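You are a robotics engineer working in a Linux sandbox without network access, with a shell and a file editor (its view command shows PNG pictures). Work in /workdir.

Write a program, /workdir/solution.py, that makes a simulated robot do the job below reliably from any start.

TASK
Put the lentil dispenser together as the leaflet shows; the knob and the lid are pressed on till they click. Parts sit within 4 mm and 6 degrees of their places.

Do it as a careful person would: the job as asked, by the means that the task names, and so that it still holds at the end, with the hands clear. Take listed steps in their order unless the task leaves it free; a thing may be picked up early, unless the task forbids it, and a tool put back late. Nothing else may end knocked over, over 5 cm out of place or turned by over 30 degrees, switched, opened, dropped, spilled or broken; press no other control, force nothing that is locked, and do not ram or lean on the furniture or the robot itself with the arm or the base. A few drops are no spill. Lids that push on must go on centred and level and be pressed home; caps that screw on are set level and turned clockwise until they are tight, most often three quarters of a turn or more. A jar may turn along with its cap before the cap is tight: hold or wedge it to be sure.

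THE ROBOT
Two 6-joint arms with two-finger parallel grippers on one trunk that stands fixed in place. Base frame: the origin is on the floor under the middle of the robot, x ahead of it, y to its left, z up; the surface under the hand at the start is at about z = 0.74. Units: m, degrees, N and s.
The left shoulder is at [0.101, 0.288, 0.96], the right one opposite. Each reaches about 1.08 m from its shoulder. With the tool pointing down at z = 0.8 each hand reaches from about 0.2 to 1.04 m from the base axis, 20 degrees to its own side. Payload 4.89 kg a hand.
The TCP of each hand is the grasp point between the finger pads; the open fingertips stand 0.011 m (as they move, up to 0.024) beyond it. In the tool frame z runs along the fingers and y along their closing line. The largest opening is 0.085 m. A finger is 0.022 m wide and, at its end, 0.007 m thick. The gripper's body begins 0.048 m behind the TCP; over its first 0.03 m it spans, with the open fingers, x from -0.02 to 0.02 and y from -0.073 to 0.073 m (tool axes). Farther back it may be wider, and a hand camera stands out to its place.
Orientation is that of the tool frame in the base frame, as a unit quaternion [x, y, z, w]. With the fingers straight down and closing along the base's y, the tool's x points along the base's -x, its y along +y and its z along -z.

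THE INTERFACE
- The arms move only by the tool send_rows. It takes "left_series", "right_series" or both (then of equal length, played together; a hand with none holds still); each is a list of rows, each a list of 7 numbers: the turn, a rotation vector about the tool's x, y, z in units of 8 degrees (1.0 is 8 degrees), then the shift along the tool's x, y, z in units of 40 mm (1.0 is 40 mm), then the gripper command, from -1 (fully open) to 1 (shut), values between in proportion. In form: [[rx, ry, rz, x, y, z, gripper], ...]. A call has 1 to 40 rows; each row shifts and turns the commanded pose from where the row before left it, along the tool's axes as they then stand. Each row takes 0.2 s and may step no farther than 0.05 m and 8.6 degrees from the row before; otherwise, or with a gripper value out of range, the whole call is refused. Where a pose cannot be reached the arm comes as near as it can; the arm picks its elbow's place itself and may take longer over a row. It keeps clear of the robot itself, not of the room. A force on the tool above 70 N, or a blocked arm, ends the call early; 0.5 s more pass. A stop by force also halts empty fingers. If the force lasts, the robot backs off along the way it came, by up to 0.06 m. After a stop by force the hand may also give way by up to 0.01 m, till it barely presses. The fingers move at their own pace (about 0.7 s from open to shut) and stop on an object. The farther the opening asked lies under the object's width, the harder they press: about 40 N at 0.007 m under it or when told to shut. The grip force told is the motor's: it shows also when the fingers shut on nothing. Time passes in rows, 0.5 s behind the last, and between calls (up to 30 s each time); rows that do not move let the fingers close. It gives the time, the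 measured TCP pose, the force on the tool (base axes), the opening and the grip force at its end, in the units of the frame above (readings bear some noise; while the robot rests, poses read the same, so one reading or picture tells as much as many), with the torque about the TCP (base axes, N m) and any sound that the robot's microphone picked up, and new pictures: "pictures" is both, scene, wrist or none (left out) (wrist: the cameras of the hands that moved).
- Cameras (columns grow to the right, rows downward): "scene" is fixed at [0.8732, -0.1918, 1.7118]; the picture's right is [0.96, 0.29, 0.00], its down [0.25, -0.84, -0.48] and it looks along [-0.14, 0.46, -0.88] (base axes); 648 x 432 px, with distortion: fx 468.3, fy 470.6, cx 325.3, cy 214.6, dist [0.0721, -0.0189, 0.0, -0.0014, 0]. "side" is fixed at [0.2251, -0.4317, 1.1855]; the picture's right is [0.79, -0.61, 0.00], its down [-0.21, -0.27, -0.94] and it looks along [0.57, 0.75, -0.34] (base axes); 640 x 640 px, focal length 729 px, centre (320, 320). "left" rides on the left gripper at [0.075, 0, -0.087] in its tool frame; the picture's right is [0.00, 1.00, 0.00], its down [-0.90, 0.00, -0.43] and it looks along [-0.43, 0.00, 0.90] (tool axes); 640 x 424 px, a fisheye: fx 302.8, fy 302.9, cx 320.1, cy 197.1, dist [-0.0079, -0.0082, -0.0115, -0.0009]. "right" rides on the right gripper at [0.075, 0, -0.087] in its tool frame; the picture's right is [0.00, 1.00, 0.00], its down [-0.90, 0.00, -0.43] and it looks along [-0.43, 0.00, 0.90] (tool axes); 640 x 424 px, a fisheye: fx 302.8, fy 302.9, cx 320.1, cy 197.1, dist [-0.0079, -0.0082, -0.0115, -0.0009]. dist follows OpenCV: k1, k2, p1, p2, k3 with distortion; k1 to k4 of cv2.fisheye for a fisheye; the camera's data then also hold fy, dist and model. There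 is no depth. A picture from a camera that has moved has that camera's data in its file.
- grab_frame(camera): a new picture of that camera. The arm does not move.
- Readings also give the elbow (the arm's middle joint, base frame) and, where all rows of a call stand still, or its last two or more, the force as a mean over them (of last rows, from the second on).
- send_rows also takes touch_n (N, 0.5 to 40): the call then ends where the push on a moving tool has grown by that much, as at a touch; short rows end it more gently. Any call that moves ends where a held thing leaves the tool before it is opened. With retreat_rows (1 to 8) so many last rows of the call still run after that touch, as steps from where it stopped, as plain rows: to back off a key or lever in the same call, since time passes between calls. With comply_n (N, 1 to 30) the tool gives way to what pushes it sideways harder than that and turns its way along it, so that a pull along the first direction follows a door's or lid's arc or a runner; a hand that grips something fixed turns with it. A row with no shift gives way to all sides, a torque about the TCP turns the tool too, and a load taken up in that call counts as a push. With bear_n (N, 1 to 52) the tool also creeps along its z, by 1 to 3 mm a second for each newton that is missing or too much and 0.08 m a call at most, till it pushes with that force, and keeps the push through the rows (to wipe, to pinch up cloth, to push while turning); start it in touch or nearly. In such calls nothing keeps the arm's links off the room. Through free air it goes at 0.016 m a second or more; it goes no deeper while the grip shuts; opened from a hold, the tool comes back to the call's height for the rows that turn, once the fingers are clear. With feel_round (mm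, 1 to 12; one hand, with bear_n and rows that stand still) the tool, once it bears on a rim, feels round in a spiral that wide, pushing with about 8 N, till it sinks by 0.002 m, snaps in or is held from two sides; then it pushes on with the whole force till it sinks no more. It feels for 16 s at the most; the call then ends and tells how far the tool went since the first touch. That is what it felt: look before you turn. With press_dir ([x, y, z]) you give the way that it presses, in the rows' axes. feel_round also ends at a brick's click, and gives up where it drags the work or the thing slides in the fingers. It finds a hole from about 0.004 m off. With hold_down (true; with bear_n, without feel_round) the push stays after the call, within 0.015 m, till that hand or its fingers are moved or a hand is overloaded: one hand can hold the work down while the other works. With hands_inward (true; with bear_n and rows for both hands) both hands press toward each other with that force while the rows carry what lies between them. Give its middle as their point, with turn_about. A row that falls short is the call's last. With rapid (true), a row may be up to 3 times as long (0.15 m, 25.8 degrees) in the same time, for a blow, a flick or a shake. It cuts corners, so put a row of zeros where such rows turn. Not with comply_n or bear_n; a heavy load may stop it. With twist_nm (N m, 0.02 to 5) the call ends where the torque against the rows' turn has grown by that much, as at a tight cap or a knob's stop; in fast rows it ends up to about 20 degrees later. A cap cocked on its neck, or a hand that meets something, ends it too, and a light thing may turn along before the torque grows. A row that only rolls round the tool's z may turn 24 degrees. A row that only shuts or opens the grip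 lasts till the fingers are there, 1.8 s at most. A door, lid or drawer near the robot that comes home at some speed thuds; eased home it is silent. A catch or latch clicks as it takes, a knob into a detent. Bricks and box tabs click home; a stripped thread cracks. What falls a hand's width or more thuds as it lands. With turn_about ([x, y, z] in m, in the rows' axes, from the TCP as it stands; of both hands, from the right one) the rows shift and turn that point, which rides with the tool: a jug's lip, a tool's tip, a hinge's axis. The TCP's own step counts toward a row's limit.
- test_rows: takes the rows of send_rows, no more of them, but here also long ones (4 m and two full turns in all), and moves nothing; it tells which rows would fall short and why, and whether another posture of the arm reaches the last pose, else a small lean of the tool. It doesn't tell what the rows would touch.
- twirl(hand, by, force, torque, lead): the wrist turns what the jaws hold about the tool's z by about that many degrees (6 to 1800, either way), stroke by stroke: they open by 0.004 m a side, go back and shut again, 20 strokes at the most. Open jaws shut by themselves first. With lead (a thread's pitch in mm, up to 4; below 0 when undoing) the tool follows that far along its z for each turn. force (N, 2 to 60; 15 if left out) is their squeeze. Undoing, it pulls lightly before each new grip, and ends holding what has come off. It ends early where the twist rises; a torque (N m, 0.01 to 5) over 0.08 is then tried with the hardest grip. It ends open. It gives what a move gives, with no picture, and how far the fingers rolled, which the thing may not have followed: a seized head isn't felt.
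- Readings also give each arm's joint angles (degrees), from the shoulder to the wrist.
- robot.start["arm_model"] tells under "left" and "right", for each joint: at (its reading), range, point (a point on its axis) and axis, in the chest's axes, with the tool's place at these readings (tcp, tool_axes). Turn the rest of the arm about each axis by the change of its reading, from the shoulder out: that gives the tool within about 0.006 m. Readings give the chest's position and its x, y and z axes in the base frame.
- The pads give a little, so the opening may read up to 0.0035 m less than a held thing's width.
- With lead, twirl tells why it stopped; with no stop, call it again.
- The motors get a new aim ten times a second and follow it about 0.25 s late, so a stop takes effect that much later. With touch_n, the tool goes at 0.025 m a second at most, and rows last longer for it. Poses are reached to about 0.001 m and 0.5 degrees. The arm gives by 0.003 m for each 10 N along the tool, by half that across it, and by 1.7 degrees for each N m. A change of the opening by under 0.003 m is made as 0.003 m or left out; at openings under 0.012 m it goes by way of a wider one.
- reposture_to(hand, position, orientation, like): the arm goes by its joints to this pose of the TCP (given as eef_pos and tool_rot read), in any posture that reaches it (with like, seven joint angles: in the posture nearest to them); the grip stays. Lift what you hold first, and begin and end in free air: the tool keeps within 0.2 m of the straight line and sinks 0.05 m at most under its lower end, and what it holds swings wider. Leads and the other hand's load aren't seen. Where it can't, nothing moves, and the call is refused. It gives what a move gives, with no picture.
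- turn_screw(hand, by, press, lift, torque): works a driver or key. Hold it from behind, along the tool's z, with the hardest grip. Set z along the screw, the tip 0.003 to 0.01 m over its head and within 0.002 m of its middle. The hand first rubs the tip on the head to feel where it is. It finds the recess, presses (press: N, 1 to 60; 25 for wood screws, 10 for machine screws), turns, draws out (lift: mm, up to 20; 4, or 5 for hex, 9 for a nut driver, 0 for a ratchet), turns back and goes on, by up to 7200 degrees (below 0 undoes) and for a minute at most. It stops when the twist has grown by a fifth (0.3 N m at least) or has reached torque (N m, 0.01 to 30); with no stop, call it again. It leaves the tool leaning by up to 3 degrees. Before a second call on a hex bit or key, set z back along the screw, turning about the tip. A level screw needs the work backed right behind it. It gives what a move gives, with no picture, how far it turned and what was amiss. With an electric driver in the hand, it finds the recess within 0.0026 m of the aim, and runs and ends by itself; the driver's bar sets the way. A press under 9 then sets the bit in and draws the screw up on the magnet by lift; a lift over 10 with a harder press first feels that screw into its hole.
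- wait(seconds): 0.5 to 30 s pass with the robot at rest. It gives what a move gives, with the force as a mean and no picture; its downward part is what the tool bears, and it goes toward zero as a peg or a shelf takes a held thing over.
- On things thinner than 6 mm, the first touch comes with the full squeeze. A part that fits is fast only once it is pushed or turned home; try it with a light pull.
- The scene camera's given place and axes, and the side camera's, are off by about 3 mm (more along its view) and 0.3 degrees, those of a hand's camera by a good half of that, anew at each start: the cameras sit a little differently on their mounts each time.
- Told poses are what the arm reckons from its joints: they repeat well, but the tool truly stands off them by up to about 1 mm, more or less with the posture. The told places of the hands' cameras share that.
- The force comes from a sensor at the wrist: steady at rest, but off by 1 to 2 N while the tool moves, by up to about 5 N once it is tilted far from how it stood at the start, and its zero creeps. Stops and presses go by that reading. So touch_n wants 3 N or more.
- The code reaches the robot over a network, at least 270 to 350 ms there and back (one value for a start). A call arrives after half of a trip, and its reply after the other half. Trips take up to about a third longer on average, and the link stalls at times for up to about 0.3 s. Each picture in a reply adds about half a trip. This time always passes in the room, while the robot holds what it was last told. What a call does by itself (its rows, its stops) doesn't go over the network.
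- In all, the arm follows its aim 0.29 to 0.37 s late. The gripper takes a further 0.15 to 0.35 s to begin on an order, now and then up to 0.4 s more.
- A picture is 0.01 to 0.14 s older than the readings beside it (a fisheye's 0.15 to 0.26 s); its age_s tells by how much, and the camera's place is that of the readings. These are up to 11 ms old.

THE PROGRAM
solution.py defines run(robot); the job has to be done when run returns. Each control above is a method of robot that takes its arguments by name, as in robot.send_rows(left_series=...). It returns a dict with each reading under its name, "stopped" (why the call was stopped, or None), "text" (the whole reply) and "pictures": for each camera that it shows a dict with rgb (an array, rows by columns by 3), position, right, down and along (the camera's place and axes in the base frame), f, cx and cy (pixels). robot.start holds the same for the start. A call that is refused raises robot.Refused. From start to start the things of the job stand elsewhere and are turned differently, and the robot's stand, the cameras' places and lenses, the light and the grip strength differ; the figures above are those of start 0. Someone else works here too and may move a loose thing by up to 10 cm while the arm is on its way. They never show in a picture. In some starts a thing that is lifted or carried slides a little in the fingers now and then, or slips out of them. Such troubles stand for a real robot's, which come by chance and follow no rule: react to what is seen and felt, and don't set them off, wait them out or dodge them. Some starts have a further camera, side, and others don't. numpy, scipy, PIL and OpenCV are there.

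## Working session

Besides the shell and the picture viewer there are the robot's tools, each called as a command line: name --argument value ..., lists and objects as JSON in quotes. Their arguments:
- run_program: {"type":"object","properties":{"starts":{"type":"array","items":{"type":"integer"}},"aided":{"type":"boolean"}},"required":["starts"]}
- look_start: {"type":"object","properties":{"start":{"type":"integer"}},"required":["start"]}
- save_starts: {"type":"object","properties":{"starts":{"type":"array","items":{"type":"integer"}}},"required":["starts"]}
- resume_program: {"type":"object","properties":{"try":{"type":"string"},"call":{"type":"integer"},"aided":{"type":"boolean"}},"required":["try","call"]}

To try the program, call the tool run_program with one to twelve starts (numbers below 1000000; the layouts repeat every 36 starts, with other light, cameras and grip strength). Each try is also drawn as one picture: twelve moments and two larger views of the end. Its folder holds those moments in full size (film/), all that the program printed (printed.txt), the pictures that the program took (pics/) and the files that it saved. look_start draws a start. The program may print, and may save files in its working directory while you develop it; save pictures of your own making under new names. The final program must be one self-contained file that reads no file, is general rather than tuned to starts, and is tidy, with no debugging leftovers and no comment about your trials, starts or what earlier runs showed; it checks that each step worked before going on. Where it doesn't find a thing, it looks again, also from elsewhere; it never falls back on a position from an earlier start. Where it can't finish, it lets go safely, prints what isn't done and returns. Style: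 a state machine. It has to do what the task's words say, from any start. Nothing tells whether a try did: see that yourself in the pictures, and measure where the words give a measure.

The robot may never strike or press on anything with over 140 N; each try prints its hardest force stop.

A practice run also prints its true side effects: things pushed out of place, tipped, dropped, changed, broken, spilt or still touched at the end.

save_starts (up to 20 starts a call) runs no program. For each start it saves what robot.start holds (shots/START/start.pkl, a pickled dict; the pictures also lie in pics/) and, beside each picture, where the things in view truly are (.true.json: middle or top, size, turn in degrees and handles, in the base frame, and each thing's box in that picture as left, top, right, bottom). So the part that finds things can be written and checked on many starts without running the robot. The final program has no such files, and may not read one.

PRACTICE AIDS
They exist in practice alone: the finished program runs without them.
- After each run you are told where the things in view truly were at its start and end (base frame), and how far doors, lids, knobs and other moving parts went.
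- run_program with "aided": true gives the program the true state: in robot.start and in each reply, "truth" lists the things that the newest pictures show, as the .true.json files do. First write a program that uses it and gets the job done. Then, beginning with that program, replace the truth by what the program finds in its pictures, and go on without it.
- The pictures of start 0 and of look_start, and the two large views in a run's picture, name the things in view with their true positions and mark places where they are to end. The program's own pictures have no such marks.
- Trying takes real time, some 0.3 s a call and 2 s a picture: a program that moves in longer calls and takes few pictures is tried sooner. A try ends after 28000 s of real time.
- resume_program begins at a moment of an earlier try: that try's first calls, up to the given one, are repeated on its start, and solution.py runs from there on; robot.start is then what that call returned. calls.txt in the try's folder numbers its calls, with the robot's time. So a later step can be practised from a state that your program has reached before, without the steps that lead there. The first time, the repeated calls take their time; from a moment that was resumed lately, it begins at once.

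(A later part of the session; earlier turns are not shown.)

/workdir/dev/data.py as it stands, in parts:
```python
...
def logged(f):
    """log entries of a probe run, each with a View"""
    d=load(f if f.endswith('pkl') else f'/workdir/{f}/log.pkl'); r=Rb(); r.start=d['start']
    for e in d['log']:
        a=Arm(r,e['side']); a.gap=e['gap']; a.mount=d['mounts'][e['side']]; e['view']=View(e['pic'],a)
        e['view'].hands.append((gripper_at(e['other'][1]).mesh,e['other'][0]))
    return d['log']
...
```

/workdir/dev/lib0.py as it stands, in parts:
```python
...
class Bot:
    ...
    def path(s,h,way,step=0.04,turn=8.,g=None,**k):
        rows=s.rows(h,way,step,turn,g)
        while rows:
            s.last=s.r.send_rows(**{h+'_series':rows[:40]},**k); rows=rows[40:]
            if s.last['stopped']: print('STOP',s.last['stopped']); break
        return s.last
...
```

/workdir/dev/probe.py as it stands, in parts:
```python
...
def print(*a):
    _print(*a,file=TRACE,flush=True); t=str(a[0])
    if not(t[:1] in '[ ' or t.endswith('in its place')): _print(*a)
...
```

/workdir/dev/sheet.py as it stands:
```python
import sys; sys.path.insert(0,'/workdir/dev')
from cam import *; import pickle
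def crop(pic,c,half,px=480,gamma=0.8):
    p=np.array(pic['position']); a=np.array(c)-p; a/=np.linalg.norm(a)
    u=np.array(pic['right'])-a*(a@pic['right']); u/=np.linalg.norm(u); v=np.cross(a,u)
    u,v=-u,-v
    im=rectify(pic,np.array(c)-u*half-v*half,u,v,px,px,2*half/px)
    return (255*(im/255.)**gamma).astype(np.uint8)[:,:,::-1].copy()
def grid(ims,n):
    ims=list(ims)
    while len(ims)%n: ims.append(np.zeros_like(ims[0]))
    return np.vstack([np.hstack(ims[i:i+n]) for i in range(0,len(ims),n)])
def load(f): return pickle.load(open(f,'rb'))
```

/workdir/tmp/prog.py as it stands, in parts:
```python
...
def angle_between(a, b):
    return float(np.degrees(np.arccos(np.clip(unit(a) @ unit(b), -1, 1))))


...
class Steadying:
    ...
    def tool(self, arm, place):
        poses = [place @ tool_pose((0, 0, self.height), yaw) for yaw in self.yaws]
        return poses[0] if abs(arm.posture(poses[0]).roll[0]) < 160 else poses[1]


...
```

View /workdir/tmp/v.png

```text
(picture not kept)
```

```bash
cd /workdir; cat src/b_shapes.py
```

```text
# ------------------------------------------------- shapes (sizes are in mm)

def rect(width, depth, z, radius=0.0, x=0.0, y=0.0):
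    """A ring of points round a rectangle, counter-clockwise, its corners rounded if asked."""
    points = []
    for k, (sx, sy) in enumerate(((1, 1), (-1, 1), (-1, -1), (1, -1))):
        for a in np.radians(90 * k + np.linspace(0, 90, 5)) if radius else [0.0]:
            points.append((x + sx * (width / 2 - radius) + radius * np.cos(a),
                           y + sy * (depth / 2 - radius) + radius * np.sin(a), z))
    return np.array(points)


def squares(*levels, x=0.0):
    return [rect(width, width, z, x=x) for width, z in levels]


def circles(*levels, count=32):
    a = np.arange(count) * 2 * np.pi / count
    return [np.c_[r * np.cos(a), r * np.sin(a), np.full(count, z)] for r, z in levels]


def doubled(half):
    """A ring from one half of it."""
    return np.vstack([half, np.multiply(half, (-1, -1, 1))])


def solid(*rings):
    """The skin through these rings, closed at both ends."""
    first, last = (np.tile(ring.mean(0), (len(ring), 1)) for ring in (rings[0], rings[-1]))
    return [first, *rings, last]


def tube(*rings):
    return [*rings, rings[0]]


class Mesh:
    """Faces and edges of skins, each a list of rings that runs up the outside and down the inside."""

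    def __init__(self, skins, clear=()):
        quads, edges, beside = [], [], []
        for index, skin in enumerate([*skins, *clear]):
            a = np.array(skin) * MM
            b = np.roll(a, -1, axis=1)
            quad = np.stack([a[:-1], b[:-1], b[1:], a[1:]], axis=2)
            normal = unit(np.cross(quad[:, :, 2] - quad[:, :, 0], quad[:, :, 3] - quad[:, :, 1]) * 1e6)
            for i in range(0 if np.allclose(a[0], a[-1]) else 1, len(a) - 1):
                edges.append(np.stack([a[i], b[i]], axis=1))
                beside.append(np.stack([normal[i - 1], normal[i]], axis=1))
            edges.append(np.stack([a[:-1], a[1:]], axis=2).reshape(-1, 2, 3))
            beside.append(np.stack([np.roll(normal, 1, axis=1), normal], axis=2).reshape(-1, 2, 3))
            if index < len(skins):
                quads.append(quad.reshape(-1, 4, 3))
        quads, edges, beside = np.vstack(quads), np.vstack(edges), np.vstack(beside)
        triangles = np.vstack([quads[:, [0, 1, 2]], quads[:, [0, 2, 3]]])
        area = norm(np.cross(triangles[:, 1] - triangles[:, 0], triangles[:, 2] - triangles[:, 0]))
        self.triangles = triangles[area > 1e-10]
        real = (norm(edges[:, 1] - edges[:, 0]) > 0.8 * MM) & (norm(beside).min(1) > 0.5)
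        self.edges, self.beside = edges[real], beside[real]
        self.crease = dot(self.beside[:, 0], self.beside[:, 1]) < 0.88
        self.corners = np.unique(self.edges.reshape(-1, 3), axis=0)
        self.centre = (self.corners.min(0) + self.corners.max(0)) / 2
        self.radius = norm(self.corners - self.centre).max()

    def depth(self, eye, points):
        """For the ray from the eye to each point, the share of it that lies before the first face."""
        a, b, c = np.moveaxis(self.triangles - eye, 1, 0)
        duals = np.stack([np.cross(b, c), np.cross(c, a), np.cross(a, b)])
        volume = dot(a, duals[0])
        facing = volume < -1e-13
        duals = (duals[:, facing] / volume[facing, None]).astype(np.float32)
        u, v, w = (points - eye).astype(np.float32) @ duals.transpose(0, 2, 1)
        return 1 / np.where((u >= 0) & (v >= 0) & (w >= 0), u + v + w, 0).max(1, initial=1e-9)

    def hides(self, eye, points):
        return (1 - self.depth(eye, points)) * norm(points - eye) > 0.4 * MM

    def contour(self, eye, step):
        """Points, a step apart, and directions of the edges that show from the eye."""
        facing = dot(self.beside, (eye - self.edges[:, 0])[:, None]) > 0
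        edges = self.edges[(facing[:, 0] != facing[:, 1]) | (self.crease & facing[:, 0])]
        along = edges[:, 1] - edges[:, 0]
        ends = np.cumsum(norm(along))
        marks = np.arange(step / 2, ends[-1], step)
        k = np.searchsorted(ends, marks)
        directions = unit(along[k])
        points = edges[k, 1] - directions * (ends[k] - marks)[:, None]
        shown = ~self.hides(eye, points)
        return points[shown], directions[shown]


class Blocks:
    """Boxes with rounded upright edges: the stand-ins for things when room is checked."""

    def __init__(self, frames, sizes):
        self.frames, self.sizes = np.reshape(frames, (-1, 4, 4)), np.reshape(sizes, (-1, 4))

    def __add__(self, other):
        return Blocks(np.vstack([self.frames, other.frames]), np.vstack([self.sizes, other.sizes]))

    def at(self, T):
        return Blocks(T @ self.frames, self.sizes)

    def grown(self, by):
        return Blocks(self.frames, np.maximum(self.sizes + by, 0))

    def gaps(self, points, which=slice(None)):
        """The distance from each block to each point, below zero inside."""
        frames, sizes = self.frames[which], self.sizes[which, None]
        q = np.abs((points - frames[:, None, :3, 3]) @ frames[:, :3, :3]) - sizes[..., :3]
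        rounding = sizes[..., 3]
        return outside(outside(q[..., 0] + rounding, q[..., 1] + rounding) - rounding, q[..., 2])

    def room(self, points, radii=0.0, enough=0.03):
        """The least distance to any of the balls round these points, up to what is enough."""
        low, high = points.min(0), points.max(0)
        near = self.gaps((low + high)[None] / 2)[:, 0] < norm(high - low) / 2 + np.max(radii) + enough
        return float((self.gaps(points, near) - radii).min(initial=enough))

    def surface(self, step):
        """Points all over the blocks, about a step apart."""
        clouds = []
        for frame, size in zip(self.frames, self.sizes):
            half, rounding = size[:3], size[3]
            grid = np.stack(np.meshgrid(*(np.linspace(-h, h, int(2 * h / step) + 2) for h in half)), -1)
            points = grid[(np.abs(grid) > half - 1e-9).any(-1)]
            core = np.clip(points[:, :2], rounding - half[:2], half[:2] - rounding)
            rim = points[:, :2] - core
            points[:, :2] = core + unit(rim) * np.minimum(norm(rim), rounding)[:, None]
            clouds.append(apply(frame, points))
        return np.vstack(clouds)

    def mesh(self):
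        return Mesh([solid(*(apply(frame, rect(2 * x, 2 * y, z)) / MM for z in (-h, h)))
                     for frame, (x, y, h, _) in zip(self.frames, self.sizes)])


def outside(a, b):
    return np.hypot(np.maximum(a, 0), np.maximum(b, 0)) + np.minimum(np.maximum(a, b), 0)


def block(width, depth, low, high, radius=0.0, x=0.0, y=0.0):
    return Blocks(shift(x * MM, y * MM, (low + high) / 2 * MM),
                  np.array([width / 2, depth / 2, (high - low) / 2, radius]) * MM)


def drum(radius, low, high):
    return block(2 * radius, 2 * radius, low, high, radius)


def pair(blocks):
    return blocks + blocks.at(turn(Z, 180))


def spins(count):
    return np.array([turn(Z, 360 * k / count) for k in range(count)])


def flip(height):
    """Turning a part end for end about this height."""
    return shift(z=2 * height * MM) @ turn(X, 180)


@dataclass
class Pinch:
    """A way to hold a part: the point between the pads, their line, and how far the tips reach past it."""
    point: tuple
    line: np.ndarray
    width: float
    depths: tuple
    cost: float = 0.0


@dataclass(eq=False)
class Shape:
    mesh: Mesh
    blocks: Blocks
    tone: str
    ups: tuple = (Z,)           # the directions in the part that can point up when it rests
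    turns: np.ndarray = field(default_factory=lambda: spins(1))     # the motions that leave it looking the same
    pinches: tuple = ()
    doubles: tuple = ()         # the motions that leave it looking nearly the same
    plainness: float = 1.0      # the share of its edges that can be expected to show

    @cached_property
    def points(self):
        return self.blocks.surface(8 * MM)

    def resting(self, up):
        """Its pose on the plane z = 0 with this direction up, its middle over the origin."""
        T = align(up, Z)
        x, y, _ = apply(T, self.mesh.centre)
        return shift(-x, -y, -apply(T, self.mesh.corners)[:, 2].min()) @ T


def foot_shape():
    skins = [solid(rect(152, 116, 0, 14), rect(152, 116, 13.5, 14))]
    for side in (1, -1):
        skins.append(solid(*squares((22, 13.5), (22, 32), (14.6, 32), (10.8, 29.3), (10.8, 14), x=58 * side)))
        skins.append(solid(rect(60, 2.5, 13.5, y=43.7 * side), rect(60, 2.5, 17.5, y=43.7 * side)))
    blocks = block(152, 116, 0, 14, 14) + pair(block(22, 22, 14, 32, x=58) + block(60, 2.5, 14, 17.5, y=43.7))
    return Shape(Mesh(skins), blocks, 'pale', (Z,), spins(2), (Pinch((58, 0, 26), X, 22, (10,)),))


def tray_shape():
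    dish = solid(rect(91, 78.6, 0, 6), rect(92, 80, 13, 6), rect(86, 74, 13, 3), rect(85, 73, 4, 3))
    ring = tube(*circles((28.5, 4), (28.5, 6.6), (27.8, 6.6), (26, 4)))
    return Shape(Mesh([dish, ring]), block(92, 80, 0, 13, 6), 'dark', (Z, -Z), spins(2),
                 (Pinch((0, 0, 9), Y, 80, (4,)), Pinch((0, 0, 9), Y, 80, (1.5,), 4.0)))


def cup_shape():
    mesh = Mesh([solid(*circles((23.4, 0), (27, 42), (25, 42), (21.6, 2)))])
    return Shape(mesh, drum(25.2, 0, 21) + drum(27, 21, 42), 'steel', (Z, -Z, X - 0.086 * Z), spins(24),
                 (Pinch((0, 0, 36), Y, 54, (12, 6)), Pinch((0, 0, 24), Y, 52, (10,), 2.0)), (flip(21),), 0.8)


def post_shape():
    mesh = Mesh([solid(*squares((7.6, 0), (10, 1.2), (10, 82.8), (7.6, 84)))])
    turns = np.vstack([spins(4), spins(4) @ flip(42)])
    return Shape(mesh, block(10, 10, 0, 84), 'steel', (Z, X), turns,
                 (Pinch((0, 0, 68), Y, 10, (12,)), Pinch((0, 0, 58), Y, 10, (3, -1.5), 1.0)))


def bridge_shape():
    def outline(z):
        return doubled([(x, y, z) for x, y in ((31.6, -31.6), (31.6, -12.6), (70, -12.6),
                                               (70, 12.6), (31.6, 12.6), (31.6, 31.6))])

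    def window(width, z):
        return doubled([(width / 2, y, z) for y in (-width / 2, -12, -11, 11, 12, width / 2)])

    skins = [tube(outline(14), outline(20), window(48, 20), window(45.2, 18.5), window(45.2, 14))]
    for side in (1, -1):
        skins.append(solid(*squares((10.8, 13.9), (10.8, 2.7), (14.6, 0), (22, 0), (22, 14), x=58 * side)))
    blocks = block(63.3, 63.3, 14, 20) + block(140, 25.2, 14, 20) + pair(block(22, 22, 0, 14, x=58))
    return Shape(Mesh(skins), blocks, 'pale', (Z, -Z, Y + 0.9 * Z), spins(2),
                 (Pinch((0, 0, 17), Y, 63.3, (12, 8, 4)), Pinch((0, 30, 17), X, 63.3, (7, 3, 0), 1.5),
                  Pinch((50, 0, 17), Y, 25.2, (8, 4), 1.5)))


def housing_shape():
    def wall(width, z=None):
        slotted = ((-width / 2, 62), (-7.35, 62), (-4.42, 57), (-4.4, 34.8),
                   (4.4, 34.8), (4.42, 57), (7.35, 62), (width / 2, 62))
        return doubled([(x, -width / 2, top if z is None else z) for x, top in slotted])

    mesh = Mesh([tube(wall(40, 0), wall(44.6, 2.5), wall(44.6, 12), wall(56, 12), wall(56),
                      wall(50), wall(50, 14), wall(38, 14), wall(38, 0))])
    return Shape(mesh, block(44.6, 44.6, 0, 12) + block(56, 56, 12, 62), 'steel', (Z, -Z, X, Y), spins(2),
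                 (Pinch((0, 0, 48), X, 56, (12,)), Pinch((0, 0, 48), Y, 56, (12,), 0.3),
                  Pinch((0, 0, 34), X, 56, (4, -8), 1.0), Pinch((0, 0, 34), Y, 56, (4, -8), 1.3)), (turn(Z, 90),))


def wheel_shape():
    def star(z):
        paddle = np.array([(6.7, -1.15, z), (20.8, -1.15, z), (20.8, 1.15, z), (6.7, 1.15, z)])
        return np.vstack([apply(T, paddle) for T in spins(6)])

    axle = circles((3, -38), (4, -37), (4, 23), (7.3, 23), (7.3, 25.8), (4, 25.8), (4, 37), (3, 38), count=16)
    return Shape(Mesh([solid(star(-29.1), star(16.6)), solid(*axle)]), drum(19, -29, 17) + drum(4, -38, 38),
                 'red', (Y,), spins(6), (Pinch((0, 0, 0), Z, 76, (13, 9)),), (flip(-6.25),), 0.85)


def knob_shape():
    mesh = Mesh([solid(*circles((4.2, 14), (4.2, 2), (5.5, 0), (13.4, 0), (13.4, 19.2), (12.6, 20), count=24))])
    return Shape(mesh, drum(14, 0, 20), 'dark', (Z, -Z, X), spins(24),
                 (Pinch((0, 0, 15), Y, 27.5, (5, 2)), Pinch((0, 0, 5), Y, 27.5, (5, 2), 1.0)), (flip(10),))


def canister_shape():
    base = tube(rect(67.5, 67.5, 0, 6), rect(67.5, 67.5, 8, 6), rect(76.6, 76.6, 8, 13), rect(76.6, 76.6, 10.4, 13),
                *(rect(width, width, z, 0.01) for width, z in ((47.4, 10.4), (47.4, 8), (57, 8), (61, 0))))
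    walls = [rect(76, 76, 10.4, 12.5), rect(76, 76, 76, 12.5), rect(72, 72, 76, 10.5), rect(72, 72, 10.4, 10.5)]
    return Shape(Mesh([base], [walls]), block(67.5, 67.5, 0, 8, 6) + block(76, 76, 8, 76, 12), 'clear',
                 (Z, -Z, X), spins(4), (Pinch((0, 0, 62), Y, 76, (10,)), Pinch((0, 0, 40), Y, 76, (-12,), 1.0)))


def lid_shape():
    plate = solid(rect(67, 67, 0, 6), rect(71, 71, 2, 7), rect(71, 71, 6, 7), rect(77, 77, 6, 9), rect(77, 77, 9, 9))
    handle = solid(*circles((12, 9), (12, 26), (11, 27), count=24))
    return Shape(Mesh([plate, handle]), block(71, 71, 0, 6, 7) + block(77, 77, 6, 9, 9) + drum(12, 9, 27), 'dark',
                 (Z, -Z), spins(4), tuple(Pinch((0, 0, 21), T[:3, 1], 24, (8, 4)) for T in spins(16)[:4]))


def board_shape():
    skins, blocks = [solid(rect(300, 770, -16, 7), rect(300, 770, 0, 7))], block(300, 770, -16, 0)
    for place in HOLDERS:
        x, y, _ = place[:3, 3] / MM
        levels = (21.6, 0), (21.6, 20.6), (14.4, 20.6), (10.8, 18), (10.8, 1)
        skins.append(solid(*(rect(width, width, z, x=x, y=y) for width, z in levels)))
        blocks += block(22, 22, 0, 21, x=x, y=y)
    return Shape(Mesh(skins), blocks, 'wood')


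def leaflet_shape():
    """The sheet on its easel, from the middle of its lower edge."""
    sheet = [apply(SHEET_LEAN, ring) for ring in solid(rect(2, 420, 0, x=1), rect(2, 420, 302, x=1))]
    return Shape(Mesh([sheet]), block(30, 420, 0, 305, x=13).at(SHEET_LEAN) + block(170, 420, 0, 20, x=85), 'pale')


def pads_shape():
    """The finger pads of the open gripper, in the tool frame: rubber on a grey backing."""
    def outline(y):
        return apply(turn(X, 90), np.vstack([rect(21, 37, y, 4.1, y=-7.7)[:10], rect(21, 37, y, y=-7.5)[2:]]))

    layers = [solid(outline(inner), outline(outer)) for inner, outer in ((42.8, 44.2), (44.21, 49.8))]
    return Shape(Mesh([[apply(T, ring) for ring in layer] for T in spins(2) for layer in layers]), None, 'steel')


SHEET_LEAN = turn(Y, 28.5)
HOLDERS = [shift(-75 * MM, y * MM) for y in (135, 195)]     # where the board has sockets for the loose posts
BOARD, LEAFLET, PADS = board_shape(), leaflet_shape(), pads_shape()
SHAPES = dict(foot=foot_shape(), tray=tray_shape(), cup=cup_shape(), post=post_shape(), bridge=bridge_shape(),
              housing=housing_shape(), wheel=wheel_shape(), knob=knob_shape(), canister=canister_shape(),
              lid=lid_shape())


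@dataclass
class Seat:
    """Where a part belongs: on which part, how it lies there, and the way that it goes in."""
    carrier: str
    place: np.ndarray           # its pose in the carrier's frame
    travel: float               # how far it sinks in, in mm
    leeway: float               # how far short it may seem, in mm, and yet be past the rim
    way: tuple = (0, 0, -1)     # in the carrier's frame


SEATS = {       # in the leaflet's order; the knob's side is -y
    'tray': Seat('foot', shift(z=14 * MM), 18, 8),
    'cup': Seat('tray', shift(z=4 * MM), 9, 6),
    'first post': Seat('foot', shift(-58 * MM, 0, 14 * MM), 18, 8),
    'second post': Seat('foot', shift(58 * MM, 0, 14 * MM), 18, 8),
    'bridge': Seat('foot', shift(z=84 * MM), 14, 8),
    'housing': Seat('bridge', shift(z=8 * MM), 12, 8),
    'wheel': Seat('housing', shift(0, -6.2 * MM, 39 * MM) @ turn(X, 90), 44, 8),
    'knob': Seat('housing', shift(0, -30.5 * MM, 39 * MM) @ turn(X, 90), 14, 5.5, (0, 1, 0)),
    'canister': Seat('housing', shift(z=54 * MM), 8, 5.5),
    'lid': Seat('canister', shift(z=70 * MM), 6, 4),
}

HEAD = ('bridge', 'housing', 'wheel', 'knob', 'canister', 'lid')       # what the posts bear
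STRAIGHT, SLUMPED = (0, 0), (-3.5, -10.5)       # leans of posts and head; slumped, all play in the sockets is used up
LEANS = (STRAIGHT, SLUMPED, (-3, -3), (0, -6.5), (3.5, 3.5))            # in which they can come to rest


def leaning(posts, head):
    """The head's motion in the foot's frame when, by the play in the sockets, the posts and it lean back so far."""
    return shift(z=14 * MM) @ turn(X, -posts) @ shift(z=84 * MM) @ turn(X, posts - head) @ shift(z=-98 * MM)


OPEN = 85 * MM


def finger_swing(gap):
    """The angle of the parallel links that carry a finger."""
    return np.degrees(np.arcsin((gap / MM / 2 - 5) / 57.15))


def tip_reach(gap):
    """How far the fingertips stand beyond the TCP: they swing forward as they close."""
    return (57.15 * np.cos(np.radians(finger_swing(gap))) - 32.1) * MM


@dataclass
class Gripper:
    """The hand at one opening, in the tool frame: as blocks, as balls that line it, and as its camera sees it."""
    blocks: Blocks
    points: np.ndarray
    radii: np.ndarray
    mesh: Mesh


@lru_cache(maxsize=None)
def gripper(gap_mm):
    h, e, swing = gap_mm / 2, tip_reach(gap_mm * MM) / MM, turn(X, -finger_swing(gap_mm * MM))
    pads = pair(block(22, 38, h, h + 7.5, 4, y=e - 19).at(turn(X, 90)))
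    links = pair(block(16, 13, e - 50, e - 18, y=h + 8.5) + block(26, 28, e - 60, e - 42, y=h + 17)
                 + block(39, 13, -6, 63).at(shift(0, 12.7 * MM, -79 * MM) @ swing)
                 + block(28, 13, -12, 63).at(shift(0, 30.6 * MM, -86 * MM) @ swing))
    palm = block(40, 76, -95, -55) + drum(38, -142, -65) + pair(block(28, 36, -100, -70, y=55))
    camera = block(46, 44, -124, -76, x=81) + block(30, 30, -142, -110, x=50) + block(30, 30, -155, -125, x=-50)
    balls = ((pads.surface(4 * MM), 0), (links.grown(-2 * MM).surface(8 * MM), 2.5 * MM),
             ((palm + camera).grown(-5 * MM).surface(12 * MM), 7 * MM),
             (np.outer(np.arange(-300, -150, 20) * MM, Z), 48 * MM))
    return Gripper(pads + links + palm + camera + drum(45, -300, -142), np.vstack([points for points, _ in balls]),
                   np.concatenate([np.full(len(points), radius) for points, radius in balls]),
                   (pads + links + palm).mesh())


def gripper_at(gap):
    return gripper(int(round(gap / MM)))
```

```bash
cd /workdir; cat dev/data.py; cat tmp/t5.py; cat > tmp/t68.py <<'E'
import sys; sys.path[:0]=['/workdir/dev']
from data import *
np.set_printoptions(suppress=True,precision=1,linewidth=200)
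L=logged('runs/032_start68')
for e in L:
    if 240<e['n']<350:
        print(e['n'],e['state'],e['name'],'gap',round(e['gap']*1e3,1), 'tool',e['view'].tool[:3,3]*1e3, 'lean',round(angle_between(e['view'].tool[:3,2],-Z),1))
        for t in e['truth']:
            if t['name'] in('bridge','wheel housing','canister','canister lid','dispenser foot'): print('    ',t['name'],np.array(t['centre'])*1e3,t['yaw'],t['tilt'])
E
python3 tmp/t68.py; python3 tmp/t5.py 032_start68 259 265 270 282
```

```text
import sys,pickle,glob,time; sys.path[:0]=['/workdir/tmp','/workdir/dev']
from prog import *
from sheet import load,grid
NAMES={'dispenser foot':'foot','spill tray':'tray','catch cup':'cup','post':'post','bridge':'bridge','wheel housing':'housing','paddle wheel':'wheel','turning knob':'knob','canister':'canister','canister lid':'lid'}
class Rb: pass
def survey(f):
    d=load(f); r=Rb(); r.start=d['start']; A={s:Arm(r,s) for s in('left','right')}
    B,sc=find_board([View(p,A.get(k)) for k,p in r.start['pictures'].items()])
    V=[View(v['pic'],A[v['side']]) for v in d['views']]
    T={(t['name'],tuple(t['centre'])):t for v in d['views'] for t in v['truth']}
    return r,list(A.values()),B,V,list(T.values())
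def draw(fit,view,px=300,g=.7,k=0):
    tr=fit.trace(fit.things[k],view)
    if tr is None: return np.zeros((px,px,3),np.uint8)
    off,plain,P,_=fit.measure(tr,2); uv=view.project(P)
    lo=uv.min(0)-10;hi=uv.max(0)+10;s=px/(hi-lo).max()
    im=cv2.warpAffine(view.picture['rgb'],np.array([[s,0,-lo[0]*s],[0,s,-lo[1]*s]]),(px,px),flags=cv2.INTER_CUBIC)
    im=(255*(im/255.)**g).astype(np.uint8)[:,:,::-1].copy()
    for u,o,p,t in zip((uv-lo)*s,off,plain,tr.trust):
        good=p*np.exp(-.5*(o/1.1)**4)>.5
        cv2.circle(im,(int(u[0]*8),int(u[1]*8)),9 if t>.5 else 5,(0,255,0) if good else (0,0,255) if t>0 else (255,128,0),-1,cv2.LINE_AA,3)
    return im
def true_pose(t):
    """pose of a truth entry; tilted ones only roughly (None)"""
    n=NAMES.get(t['name']); c=np.array(t['centre'])
    if n=='wheel': return pose(c)@turn(Z,t['yaw']+90)@turn(Y,-90)@turn(Z,90)
    if t['tilt']: return None
    return shift(c[0],c[1],t['foot_top_z'][0])@turn(Z,t['yaw'])
def error(thing,T):
    """(dx,dy,dz mm, yaw deg, tilt est, tilt true) of an estimate against the truth list"""
    c=[t for t in T if NAMES.get(t['name'])==thing.name.split()[-1]]
    if not c: return None
    t=min(c,key=lambda t:norm(np.array(t['centre'])-thing.centre))
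    per=360/(thing.shape.turns[:,2,2]>.99).sum(); n=NAMES[t['name']]
    yaw=heading(thing.pose[:3,2])-t['yaw']+90 if n=='wheel' else heading(thing.pose[:3,0])-t['yaw']
    if n=='wheel': per=360
    return np.r_[(thing.centre-t['centre'])*1e3,0 if per<20 else (yaw+per/2)%per-per/2,angle_between(thing.pose[:3,2],Z),t['tilt']]
def true_things(T):
    out=[Thing(NAMES[t['name']],SHAPES[NAMES[t['name']]],true_pose(t)) for t in T if t['name'] in NAMES]
    b=[t for t in T if 'board' in t['name']][0]
    return [t for t in out if t.pose is not None]+[Thing('board',BOARD,shift(*b['centre'][:2],BOARD_Z)@turn(Z,b['yaw']+90))]
def logged(f):
    """log entries of a probe run, each with a View"""
    d=load(f if f.endswith('pkl') else f'/workdir/{f}/log.pkl'); r=Rb(); r.start=d['start']
    for e in d['log']:
        a=Arm(r,e['side']); a.gap=e['gap']; a.mount=d['mounts'][e['side']]; e['view']=View(e['pic'],a)
        e['view'].hands.append((gripper_at(e['other'][1]).mesh,e['other'][0]))
    return d['log']
def zoom(view,c,half,px=400,g=.6):
    u=view.project(c); s=px/(2*half*view.picture['f']/norm(c-view.camera[:3,3]))
    im=cv2.warpAffine(view.picture['rgb'],np.array([[s,0,px/2-u[0]*s],[0,s,px/2-u[1]*s]]),(px,px),flags=cv2.INTER_CUBIC)
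    return (255*(im/255.)**g).astype(np.uint8)[:,:,::-1].copy()
import sys; sys.path[:0]=['/workdir/dev']
from data import *
L=logged('runs/'+sys.argv[1]); ims=[]
for e in L:
    if e['n'] in map(int,sys.argv[2:]):
        print(e['n'],e['state'],e['gap']); im=(255*(e['pic']['rgb']/255.)**.7).astype(np.uint8)[:,:,::-1].copy(); ims.append(cv2.resize(im,None,fx=.75,fy=.75,interpolation=cv2.INTER_AREA))
while len(ims)%3: ims.append(0*ims[0])
cv2.imwrite('tmp/v.png',np.vstack([np.hstack(ims[i:i+3]) for i in range(0,len(ims),3)]))
247 check_seat knob gap 85.2 tool [822.1 313.4 960.9] lean 9.1
     dispenser foot [834. 324. 772.] 144.0 0
     bridge [831. 321. 850.] 144.0 9
     wheel housing [829. 318. 879.] 144.0 9
     canister [831.  -3. 794.] 41.0 0
     canister lid [674.  -3. 769.] 157.0 0
249 approach canister gap 85.2 tool [828.9  -3.8 892.5] lean 0.2
     dispenser foot [834. 324. 772.] 144.0 0
     bridge [831. 321. 850.] 144.0 9
     wheel housing [829. 318. 879.] 144.0 9
     canister [831.  -3. 794.] 41.0 0
     canister lid [674.  -3. 769.] 157.0 0
255 grasp canister gap 85.2 tool [830.3   0.3 822.3] lean 0.3
     dispenser foot [834. 324. 772.] 144.0 0
     bridge [831. 321. 850.] 144.0 9
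     wheel housing [829. 318. 879.] 144.0 9
     canister [831.  -3. 794.] 41.0 0
     canister lid [674.  -3. 769.] 157.0 0
265 aim canister gap 76.4 tool [815.6 305.  986.2] lean 10.3
     dispenser foot [834. 324. 772.] 144.0 0
     bridge [836. 335. 850.] 144.0 17
     wheel housing [832. 353. 887.] 151.0 32
     canister [823. 317. 951.] 145.0 22
     canister lid [674.  -3. 769.] 157.0 0
270 aim canister gap 76.4 tool [815.7 302.  997.5] lean 3.8
     dispenser foot [834. 324. 772.] 144.0 0
     bridge [835. 323. 850.] 144.0 0
     wheel housing [834. 324. 879.] 144.0 0
     canister [823. 311. 962.] 146.0 22
     canister lid [674.  -3. 769.] 157.0 0
282 check_seat canister gap 85.2 tool [ 822.   310.3 1049.2] lean 5.4
     dispenser foot [834. 324. 772.] 144.0 0
     bridge [832. 320. 850.] 144.0 11
     wheel housing [829. 316. 879.] 144.0 11
     canister [815. 297. 940.] 144.0 20
     canister lid [674.  -3. 769.] 157.0 0
284 approach lid gap 48.0 tool [671.8  -2.7 862.7] lean 0.4
     dispenser foot [834. 324. 772.] 144.0 0
     bridge [832. 320. 850.] 144.0 11
     wheel housing [829. 316. 879.] 144.0 11
     canister [815. 297. 940.] 144.0 20
     canister lid [674.  -3. 769.] 157.0 0
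290 grasp lid gap 48.0 tool [674.   -1.4 792. ] lean 0.2
     dispenser foot [834. 324. 772.] 144.0 0
     bridge [832. 320. 850.] 144.0 11
     wheel housing [829. 316. 879.] 144.0 11
     canister [815. 297. 940.] 144.0 20
     canister lid [674.  -3. 769.] 157.0 0
296 aim lid gap 24.0 tool [ 811.2  295.2 1024.2] lean 10.1
     dispenser foot [834. 324. 772.] 144.0 0
     bridge [832. 320. 850.] 144.0 11
     wheel housing [829. 316. 879.] 144.0 11
     canister [816. 297. 940.] 144.0 19
     canister lid [ 814.  297. 1002.] 144.0 10
312 aim lid gap 24.0 tool [ 832.   327.4 1027.5] lean 0.3
     dispenser foot [834. 324. 772.] 144.0 0
     bridge [832. 320. 850.] 144.0 11
     wheel housing [828. 316. 879.] 145.0 11
     canister [810. 290. 938.] 143.0 20
     canister lid [ 832.  325. 1005.] 144.0 0
317 aim lid gap 24.0 tool [ 826.1  318.7 1029.5] lean 2.1
     dispenser foot [834. 324. 772.] 144.0 0
     bridge [832. 320. 850.] 144.0 11
     wheel housing [828. 316. 879.] 145.0 11
     canister [810. 290. 938.] 143.0 20
     canister lid [ 827.  318. 1007.] 145.0 2
319 aim lid gap 24.0 tool [ 823.1  313.8 1029.2] lean 3.8
     dispenser foot [834. 324. 772.] 144.0 0
     bridge [832. 320. 850.] 144.0 11
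     wheel housing [828. 316. 879.] 145.0 11
     canister [810. 290. 938.] 143.0 20
     canister lid [ 824.  313. 1006.] 145.0 4
321 aim lid gap 24.0 tool [ 812.3  298.3 1026.9] lean 10.3
     dispenser foot [834. 324. 772.] 144.0 0
     bridge [832. 320. 850.] 144.0 11
     wheel housing [828. 316. 879.] 145.0 11
     canister [810. 290. 938.] 143.0 20
     canister lid [ 815.  300. 1005.] 145.0 10
334 aim lid gap 24.0 tool [ 832.7  327.1 1029.6] lean 1.0
     dispenser foot [834. 324. 772.] 144.0 0
     bridge [832. 320. 850.] 144.0 3
     wheel housing [771. 242. 788.] 134.0 177
     canister [711. 202. 794.] 122.0 90
     canister lid [ 833.  325. 1007.] 144.0 0
336 aim lid gap 24.0 tool [ 823.7  316.6 1029.7] lean 3.2
     dispenser foot [834. 324. 772.] 144.0 0
     bridge [832. 320. 850.] 144.0 3
     wheel housing [771. 242. 788.] 134.0 177
     canister [711. 202. 794.] 122.0 90
     canister lid [ 825.  316. 1007.] 144.0 3
341 aim lid gap 24.0 tool [ 821.3  312.6 1028.6] lean 4.3
     dispenser foot [834. 324. 772.] 144.0 0
     bridge [832. 320. 850.] 144.0 3
     wheel housing [771. 242. 788.] 134.0 177
     canister [711. 202. 794.] 122.0 90
     canister lid [ 823.  312. 1006.] 144.0 4
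343 aim lid gap 24.0 tool [ 823.5  317.1 1029.4] lean 3.3
     dispenser foot [834. 324. 772.] 144.0 0
     bridge [832. 320. 850.] 144.0 3
     wheel housing [771. 242. 788.] 134.0 177
     canister [711. 202. 794.] 122.0 90
     canister lid [ 825.  316. 1007.] 144.0 3
348 aim lid gap 24.0 tool [692.2  29.4 818.9] lean 0.8
     dispenser foot [834. 324. 772.] 144.0 0
     bridge [832. 320. 850.] 144.0 3
     wheel housing [771. 242. 788.] 134.0 177
     canister [711. 202. 794.] 122.0 90
     canister lid [692.  27. 796.] 90.0 0
265 aim 0.0764
270 aim 0.0764
282 check_seat 0.0852
```

View /workdir/tmp/v.png

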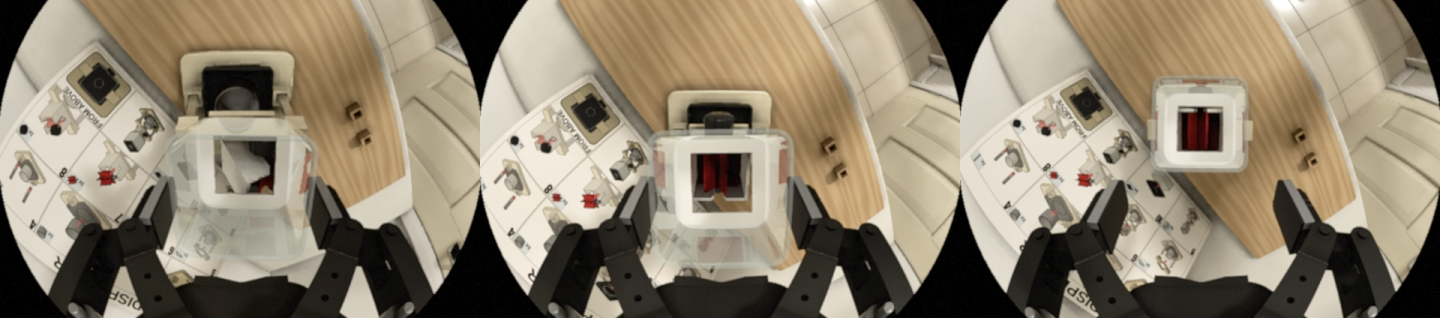

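```bash
cd /workdir; cat src/f_plan.py | sed -n 1,140p; cat src/c_arm.py
```

```text
# ---------------------------------------------------------------- planning

def clearance(arm, tool, gap, obstacles, load=None):
    """The room that the hand at this pose and opening, its wrist and its load's points have."""
    hand = gripper_at(gap)
    return min(obstacles.room(apply(tool, hand.points), hand.radii),
               obstacles.room(arm.posture(tool).knuckles[0], 0.065),
               np.inf if load is None else obstacles.room(apply(tool, load)))


def route(arm, start, goal, gap, obstacles, load=None):
    """The legs (from, to, laps of yaw) of the lowest clear way between two tool poses, or None."""
    at_ends = [clearance(arm, T, gap, obstacles, load) - MM for T in (start, goal)]
    rolls = arm.posture([start, goal]).roll

    def clear(leg):
        poses = line(*leg[:2], 15 * MM, laps=leg[2])
        posture = arm.posture([leg[0], *poses])
        if posture.slack[1:].min() < -4 * MM or np.abs(np.diff(posture.roll)).max() > 90:
            return False
        for T in poses[np.argsort(np.arange(len(poses)) % 4, kind='stable')]:
            wanted = min(15 * MM, *(room + 0.15 * max(0.0, distance(T, end) - 0.04) if room > 0
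                                    else room for room, end in zip(at_ends, (start, goal))))
            if clearance(arm, T, gap, obstacles, load) < wanted:
                return False
        return True

    def via(T, height, pull):
        inward = unit((arm.base - T[:3, 3]) * (1, 1, 0))
        return moved(T, Z * max(0.0, height - T[2, 3]) + inward * pull)

    lowest = min(start[2, 3], goal[2, 3])
    for rise, pulls in sorted(product(np.arange(0, 0.4, 0.03), product((0, 0.04, 0.15), repeat=2)),
                              key=lambda option: option[0] + 2 * sum(option[1])):
        a, b = via(start, lowest + rise, pulls[0]), via(goal, lowest + rise, pulls[1])
        laps = (0, -1, 1) if abs(rolls[0] - rolls[1]) > 90 else (0,)
        across = next((leg for leg in ((a, b, k) for k in laps) if clear(leg)), None)
        if across:
            ends = [leg for leg in ((start, a, 0), (b, goal, 0)) if distance(*leg[:2]) > 0]
            if all(map(clear, ends)):
                return [leg for leg in ((start, a, 0), across, (b, goal, 0)) if leg is across or distance(*leg[:2]) > 0]
    return None


BACK_OFF = 70 * MM              # from where a hand looks before it closes in
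HOVER = 12 * MM                 # how far before its seat's rim a part waits


@dataclass(eq=False)
class Grasp:
    tool: np.ndarray            # in the part's frame
    width: float
    cost: float

    @property
    def openings(self):
        return [min(OPEN, self.width + extra * MM) for extra in (24, 14, 8)]


@lru_cache(maxsize=None)
def grasps(shape):
    """All ways to take a part, but for those that its likeness when turned gives."""
    found = []
    for pinch in shape.pinches:
        level = align(Y, pinch.line) if abs(pinch.line[2]) > 0.5 else turn(Z, heading(pinch.line) - 90)
        for tilt, depth, flip in product(range(0, 360, 15), pinch.depths, (0, 180)):
            width = pinch.width * MM
            tool = pose(np.multiply(pinch.point, MM)) @ level @ turn(Y, tilt) @ turn(Z, flip)
            grasp = Grasp(tool @ shift(z=depth * MM - tip_reach(width)), width,
                          pinch.cost + 0.3 * pinch.depths.index(depth))
            hand = gripper_at(grasp.openings[-1])
            if all(shape.blocks.room(apply(grasp.tool @ shift(z=-back * MM), hand.points), hand.radii) > 1.2 * MM
                   for back in (0, 8, 16, 28, 44)):
                found.append(grasp)
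    return found


@dataclass
class Hold:
    """How a hand holds a part at one place."""
    cost: float
    turn: np.ndarray            # which of the part's like poses the grasp refers to
    tool: np.ndarray
    opening: float


class Station:
    """The holds that an arm can have on a part in a given pose.

    entry is the shift to where the part comes from or goes; closing, if given, is the line that the fingers close on.
    """

    def __init__(self, arm, thing, obstacles, entry=30 * MM * Z, best_lean=0.0, closing=None):
        self.arm, self.thing, self.obstacles, self.entry, self.best_lean = arm, thing, obstacles, entry, best_lean
        self.upstanding = Blocks(obstacles.frames[2:], obstacles.sizes[2:])
        self.grasps, self.holds = grasps(thing.shape), {}
        self.tools = thing.pose @ thing.shape.turns @ np.array([grasp.tool for grasp in self.grasps])[:, None]
        postures = [arm.posture(T) for T in (self.tools, self.tools @ shift(z=-BACK_OFF), pose(entry) @ self.tools)]
        slack = np.min([posture.slack for posture in postures], axis=0).reshape(self.tools.shape[:2])
        lean = np.degrees(np.arccos(np.clip(-self.tools[..., 2, 2], -1, 1)))
        askew = np.degrees(np.abs(self.tools[..., 2, 1]))
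        costs = (((lean - best_lean) / 20) ** 2 + (askew / 15) ** 2 + (postures[0].roll.reshape(lean.shape) / 150) ** 4
                 + np.clip(1 - slack / 0.025, 0, 1))
        for T in arm.mishaps:
            offset = np.abs(self.tools - T)
            costs += 2.5 * ((offset[..., :3, 3].max(-1) < 0.012) & (offset[..., :3, :3].max((-1, -2)) < 0.15))
        lined_up = closing is None or np.abs(self.tools[..., :3, 1] @ closing) > 0.99
        self.costs = np.where((slack > 6 * MM) & lined_up, costs, np.inf)

    def hold(self, index):
        """The best hold with that grasp, or None."""
        if index not in self.holds:
            best = None
            for k in np.argsort(self.costs[index]):
                if self.costs[index, k] >= (best.cost if best else np.inf):
                    break
                fit = self.opening(self.grasps[index], self.tools[index, k])
                if fit and (best is None or self.costs[index, k] + fit[0] < best.cost):
                    best = Hold(self.costs[index, k] + fit[0], self.thing.shape.turns[k], self.tools[index, k], fit[1])
            self.holds[index] = best
        return self.holds[index]

    def hardship(self, easy=4.0, hopeless=12.0):
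        """By how much its best hold costs more than an easy one."""
        bounds, best = self.costs.min(1) + [grasp.cost for grasp in self.grasps], hopeless
        for index in np.argsort(bounds):
            if best <= max(easy, bounds[index]):
                break
            hold = self.hold(index)
            best = min(best, hold.cost) if hold else best
        return max(0.0, best - easy)

    def opening(self, grasp, tool):
        """A cost for how tight it gets round the hand, and the best opening for it; None if there is no room."""
        shut = [tool, moved(tool, self.entry / 2), moved(tool, self.entry)]
        if any(clearance(self.arm, T, grasp.width, self.obstacles) < 1.2 * MM for T in shut):
            return None
        options = []


# -------------------------------------------------------------------- arms

DOWN = pose(rotation=np.diag([-1.0, 1.0, -1.0]))
UPPER_ARM, FOREARM = 0.425, 0.392


class Trouble(Exception):
    """A step did not come off; the text says what was seen or felt."""


class Blocked(Trouble):
    """A hand could not get to where it was to go."""


def tool_pose(position, yaw, lean=0.0):
    """The tool pointing down, its camera looking toward the heading yaw, its tip leaning on that way."""
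    return pose(position) @ turn(Z, yaw) @ turn(Y, -lean) @ DOWN


def between(A, B, shares, laps=0):
    """Tool poses on the straight way from A to B, with lean and yaw changing evenly."""
    leans, yaws = [], []
    for T in (A, B):
        lean = align(-Z, T[:3, 2])
        leans.append(Rotation.from_matrix(lean[:3, :3]).as_rotvec())
        yaws.append(heading((lean.T @ T @ DOWN)[:3, 0]))
    s = np.asarray(shares)[:, None]
    yaw = yaws[0] + s * (wrapped(yaws[1] - yaws[0]) + 360 * laps)
    rotations = Rotation.from_rotvec((1 - s) * leans[0] + s * leans[1]) * Rotation.from_rotvec(np.radians(yaw) * Z)
    poses = np.tile(np.eye(4), (len(s), 1, 1))
    poses[:, :3, :3] = rotations.as_matrix() @ DOWN[:3, :3]
    poses[:, :3, 3] = (1 - s) * A[:3, 3] + s * B[:3, 3]
    return poses


def strides(A, B, step, degrees, laps=0):
    """How many strides of at most this length and turn the way from A to B takes."""
    way = between(A, B, np.linspace(0, 1, 9), laps)
    turned = 8 * max(angle(a, b) for a, b in zip(way, way[1:]))
    return max(distance(A, B) / step, turned / degrees)


def line(A, B, step, degrees=5.0, laps=0):
    count = max(1, int(np.ceil(strides(A, B, step, degrees, laps))))
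    return between(A, B, np.arange(1, count + 1) / count, laps)


def glide(A, B, step=0.04, laps=0):
    """Poses for the rows from A to B, starting and ending gently so that corners are not cut."""
    needed = strides(A, B, step, 8.0, laps)
    for count in range(1, 200):
        paces = np.minimum(1, 0.35 * np.minimum(np.arange(count) + 1, count - np.arange(count)))
        if paces.sum() >= needed:
            return between(A, B, np.cumsum(paces) / paces.sum(), laps)


@dataclass
class Posture:
    """What an arm needs for a batch of tool poses."""
    slack: np.ndarray           # reach to spare in m, below zero out of reach or beyond a joint's range
    roll: np.ndarray            # the last joint's angle
    knuckles: np.ndarray        # the middles of the wrist joints and of the forearm


class Arm:
    def __init__(self, robot, side):
        self.robot, self.side = robot, side
        self.sign = 1 if side == 'left' else -1
        self.base = np.array([0.06, 0.42 * self.sign, 0.96])
        self.rest = tool_pose((0.5, 0.6 if side == 'left' else -0.3, 1.05), 0)
        self.mount = np.zeros(3)        # how the camera sits off its told place
        self.clicked = False
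        self.mishaps = []               # tool poses on the way to which something went wrong
        self.read(robot.start)
        self.aim, self.opening = self.tool, OPEN

    def read(self, reply):
        def reading(name):
            return reply.get(f'{self.side}_{name}')

        self.tool = pose(reading('eef_pos'), Rotation.from_quat(reading('tool_rot')).as_matrix())
        self.gap = reading('finger_gap')
        mean = reading('mean force')
        self.force = np.array(reading('contact_force') if mean is None else mean, float)

    def posture(self, tools):
        """Inverse kinematics with the elbow up."""
        tools = np.reshape(tools, (-1, 4, 4))
        x, z = tools[:, :3, 0], tools[:, :3, 2]
        wrist = tools[:, :3, 3] - 0.242 * z
        reach = wrist - self.base
        pan = np.arctan2(reach[:, 1], reach[:, 0]) + self.sign * np.arcsin(0.134 / np.maximum(norm(reach[:, :2]), 0.2))
        ahead = np.c_[np.cos(pan), np.sin(pan), np.zeros_like(pan)]
        across = np.cross(Z, ahead)
        link = unit(np.cross(z, across))
        inner = wrist - 0.1 * link
        span = np.hypot(dot(inner - self.base, ahead), inner[:, 2] - self.base[2])
        roll = np.degrees(np.arctan2(dot(np.cross(-link, x), z), dot(-link, x)))
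        fine = (np.abs(roll) < 170) & (np.abs(dot(z, across)) < 0.85) & (z[:, 2] < 0.05) & (span > 0.25)
        slack = np.where(fine, UPPER_ARM + FOREARM - 0.008 - span, -1.0)
        forearm = inner + self.sign * 0.134 * across
        return Posture(slack, roll, np.stack([wrist, inner, forearm], axis=1))

    def rows(self, poses):
        rows, last = [], self.aim
        for T in poses:
            twist = twist_between(last, T)
            rows.append([*(np.degrees(twist[3:]) / 8), *(twist[:3] / 0.04), 1 - 2 * self.opening / OPEN])
            last = T
        return np.clip(rows, -4, 4).tolist()

    def note(self, reply, poses, free):
        """Takes in a reply and keeps the commanded pose in step with the robot's."""
        self.read(reply)
        self.aim = poses[-1]
        if reply['stopped'] or free and (distance(self.aim, self.tool) > 3 * MM or angle(self.aim, self.tool) > 1.5):
            self.aim = self.tool
        elif free:
            self.aim = twisted(self.aim, 0.4 * twist_between(self.aim, self.tool))

    def follow(self, poses, free=True, **options):
        """Goes through the poses, a row each; tells whether a touch ended the way."""
        for first in range(0, len(poses), 40):
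            last = first + 40 >= len(poses)
            reply = send({self: poses[first:first + 40]}, free and last, **options)
            if reply['stopped']:
                return True
        return False

    def reach(self, goal):
        """Goes straight to a pose, and makes up for what the joints fall short of it."""
        self.follow([*glide(self.aim, goal, 0.02), goal])
        for _ in range(3):
            if distance(self.tool, goal) > 0.5 * MM or angle(self.tool, goal) > 0.4:
                self.follow([goal @ inverse(self.tool) @ self.aim] * 2, free=False)
        if distance(self.tool, goal) > 3 * MM:
            raise Blocked(f'the {self.side} hand fell short of its aim')

    def feel(self, step, touch_n):
        """Goes by this step unless it meets something first; tells whether it did."""
        return self.follow(line(self.aim, moved(self.aim, step), 5 * MM), free=False, touch_n=touch_n)

    def steady_force(self):
        self.follow([self.aim] * 3, free=False)
        return self.force

    def set_gap(self, opening):
        self.opening = float(np.clip(opening, 0, OPEN))
        self.follow([self.aim] * 2, free=False)

    def look(self):
        return View(self.robot.grab_frame(camera=self.side)['pictures'][self.side], self)


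def send(ways, free, **options):
    """One call of send_rows for the given arms' poses; raises where it ends other than by a sought touch."""
    robot = next(iter(ways)).robot
    reply = robot.send_rows(**{f'{arm.side}_series': arm.rows(poses) for arm, poses in ways.items()}, **options)
    for arm, poses in ways.items():
        arm.note(reply, poses, free)
        arm.clicked |= bool(re.search('heard:.*(snap|click)', reply['text']))
    why = reply['stopped']
    if why and 'left the tool' in why:
        raise Trouble('the part left the fingers')
    if why and 'as was asked' not in why:
        raise Blocked(f'the arm was stopped: {why}')
    return reply
```

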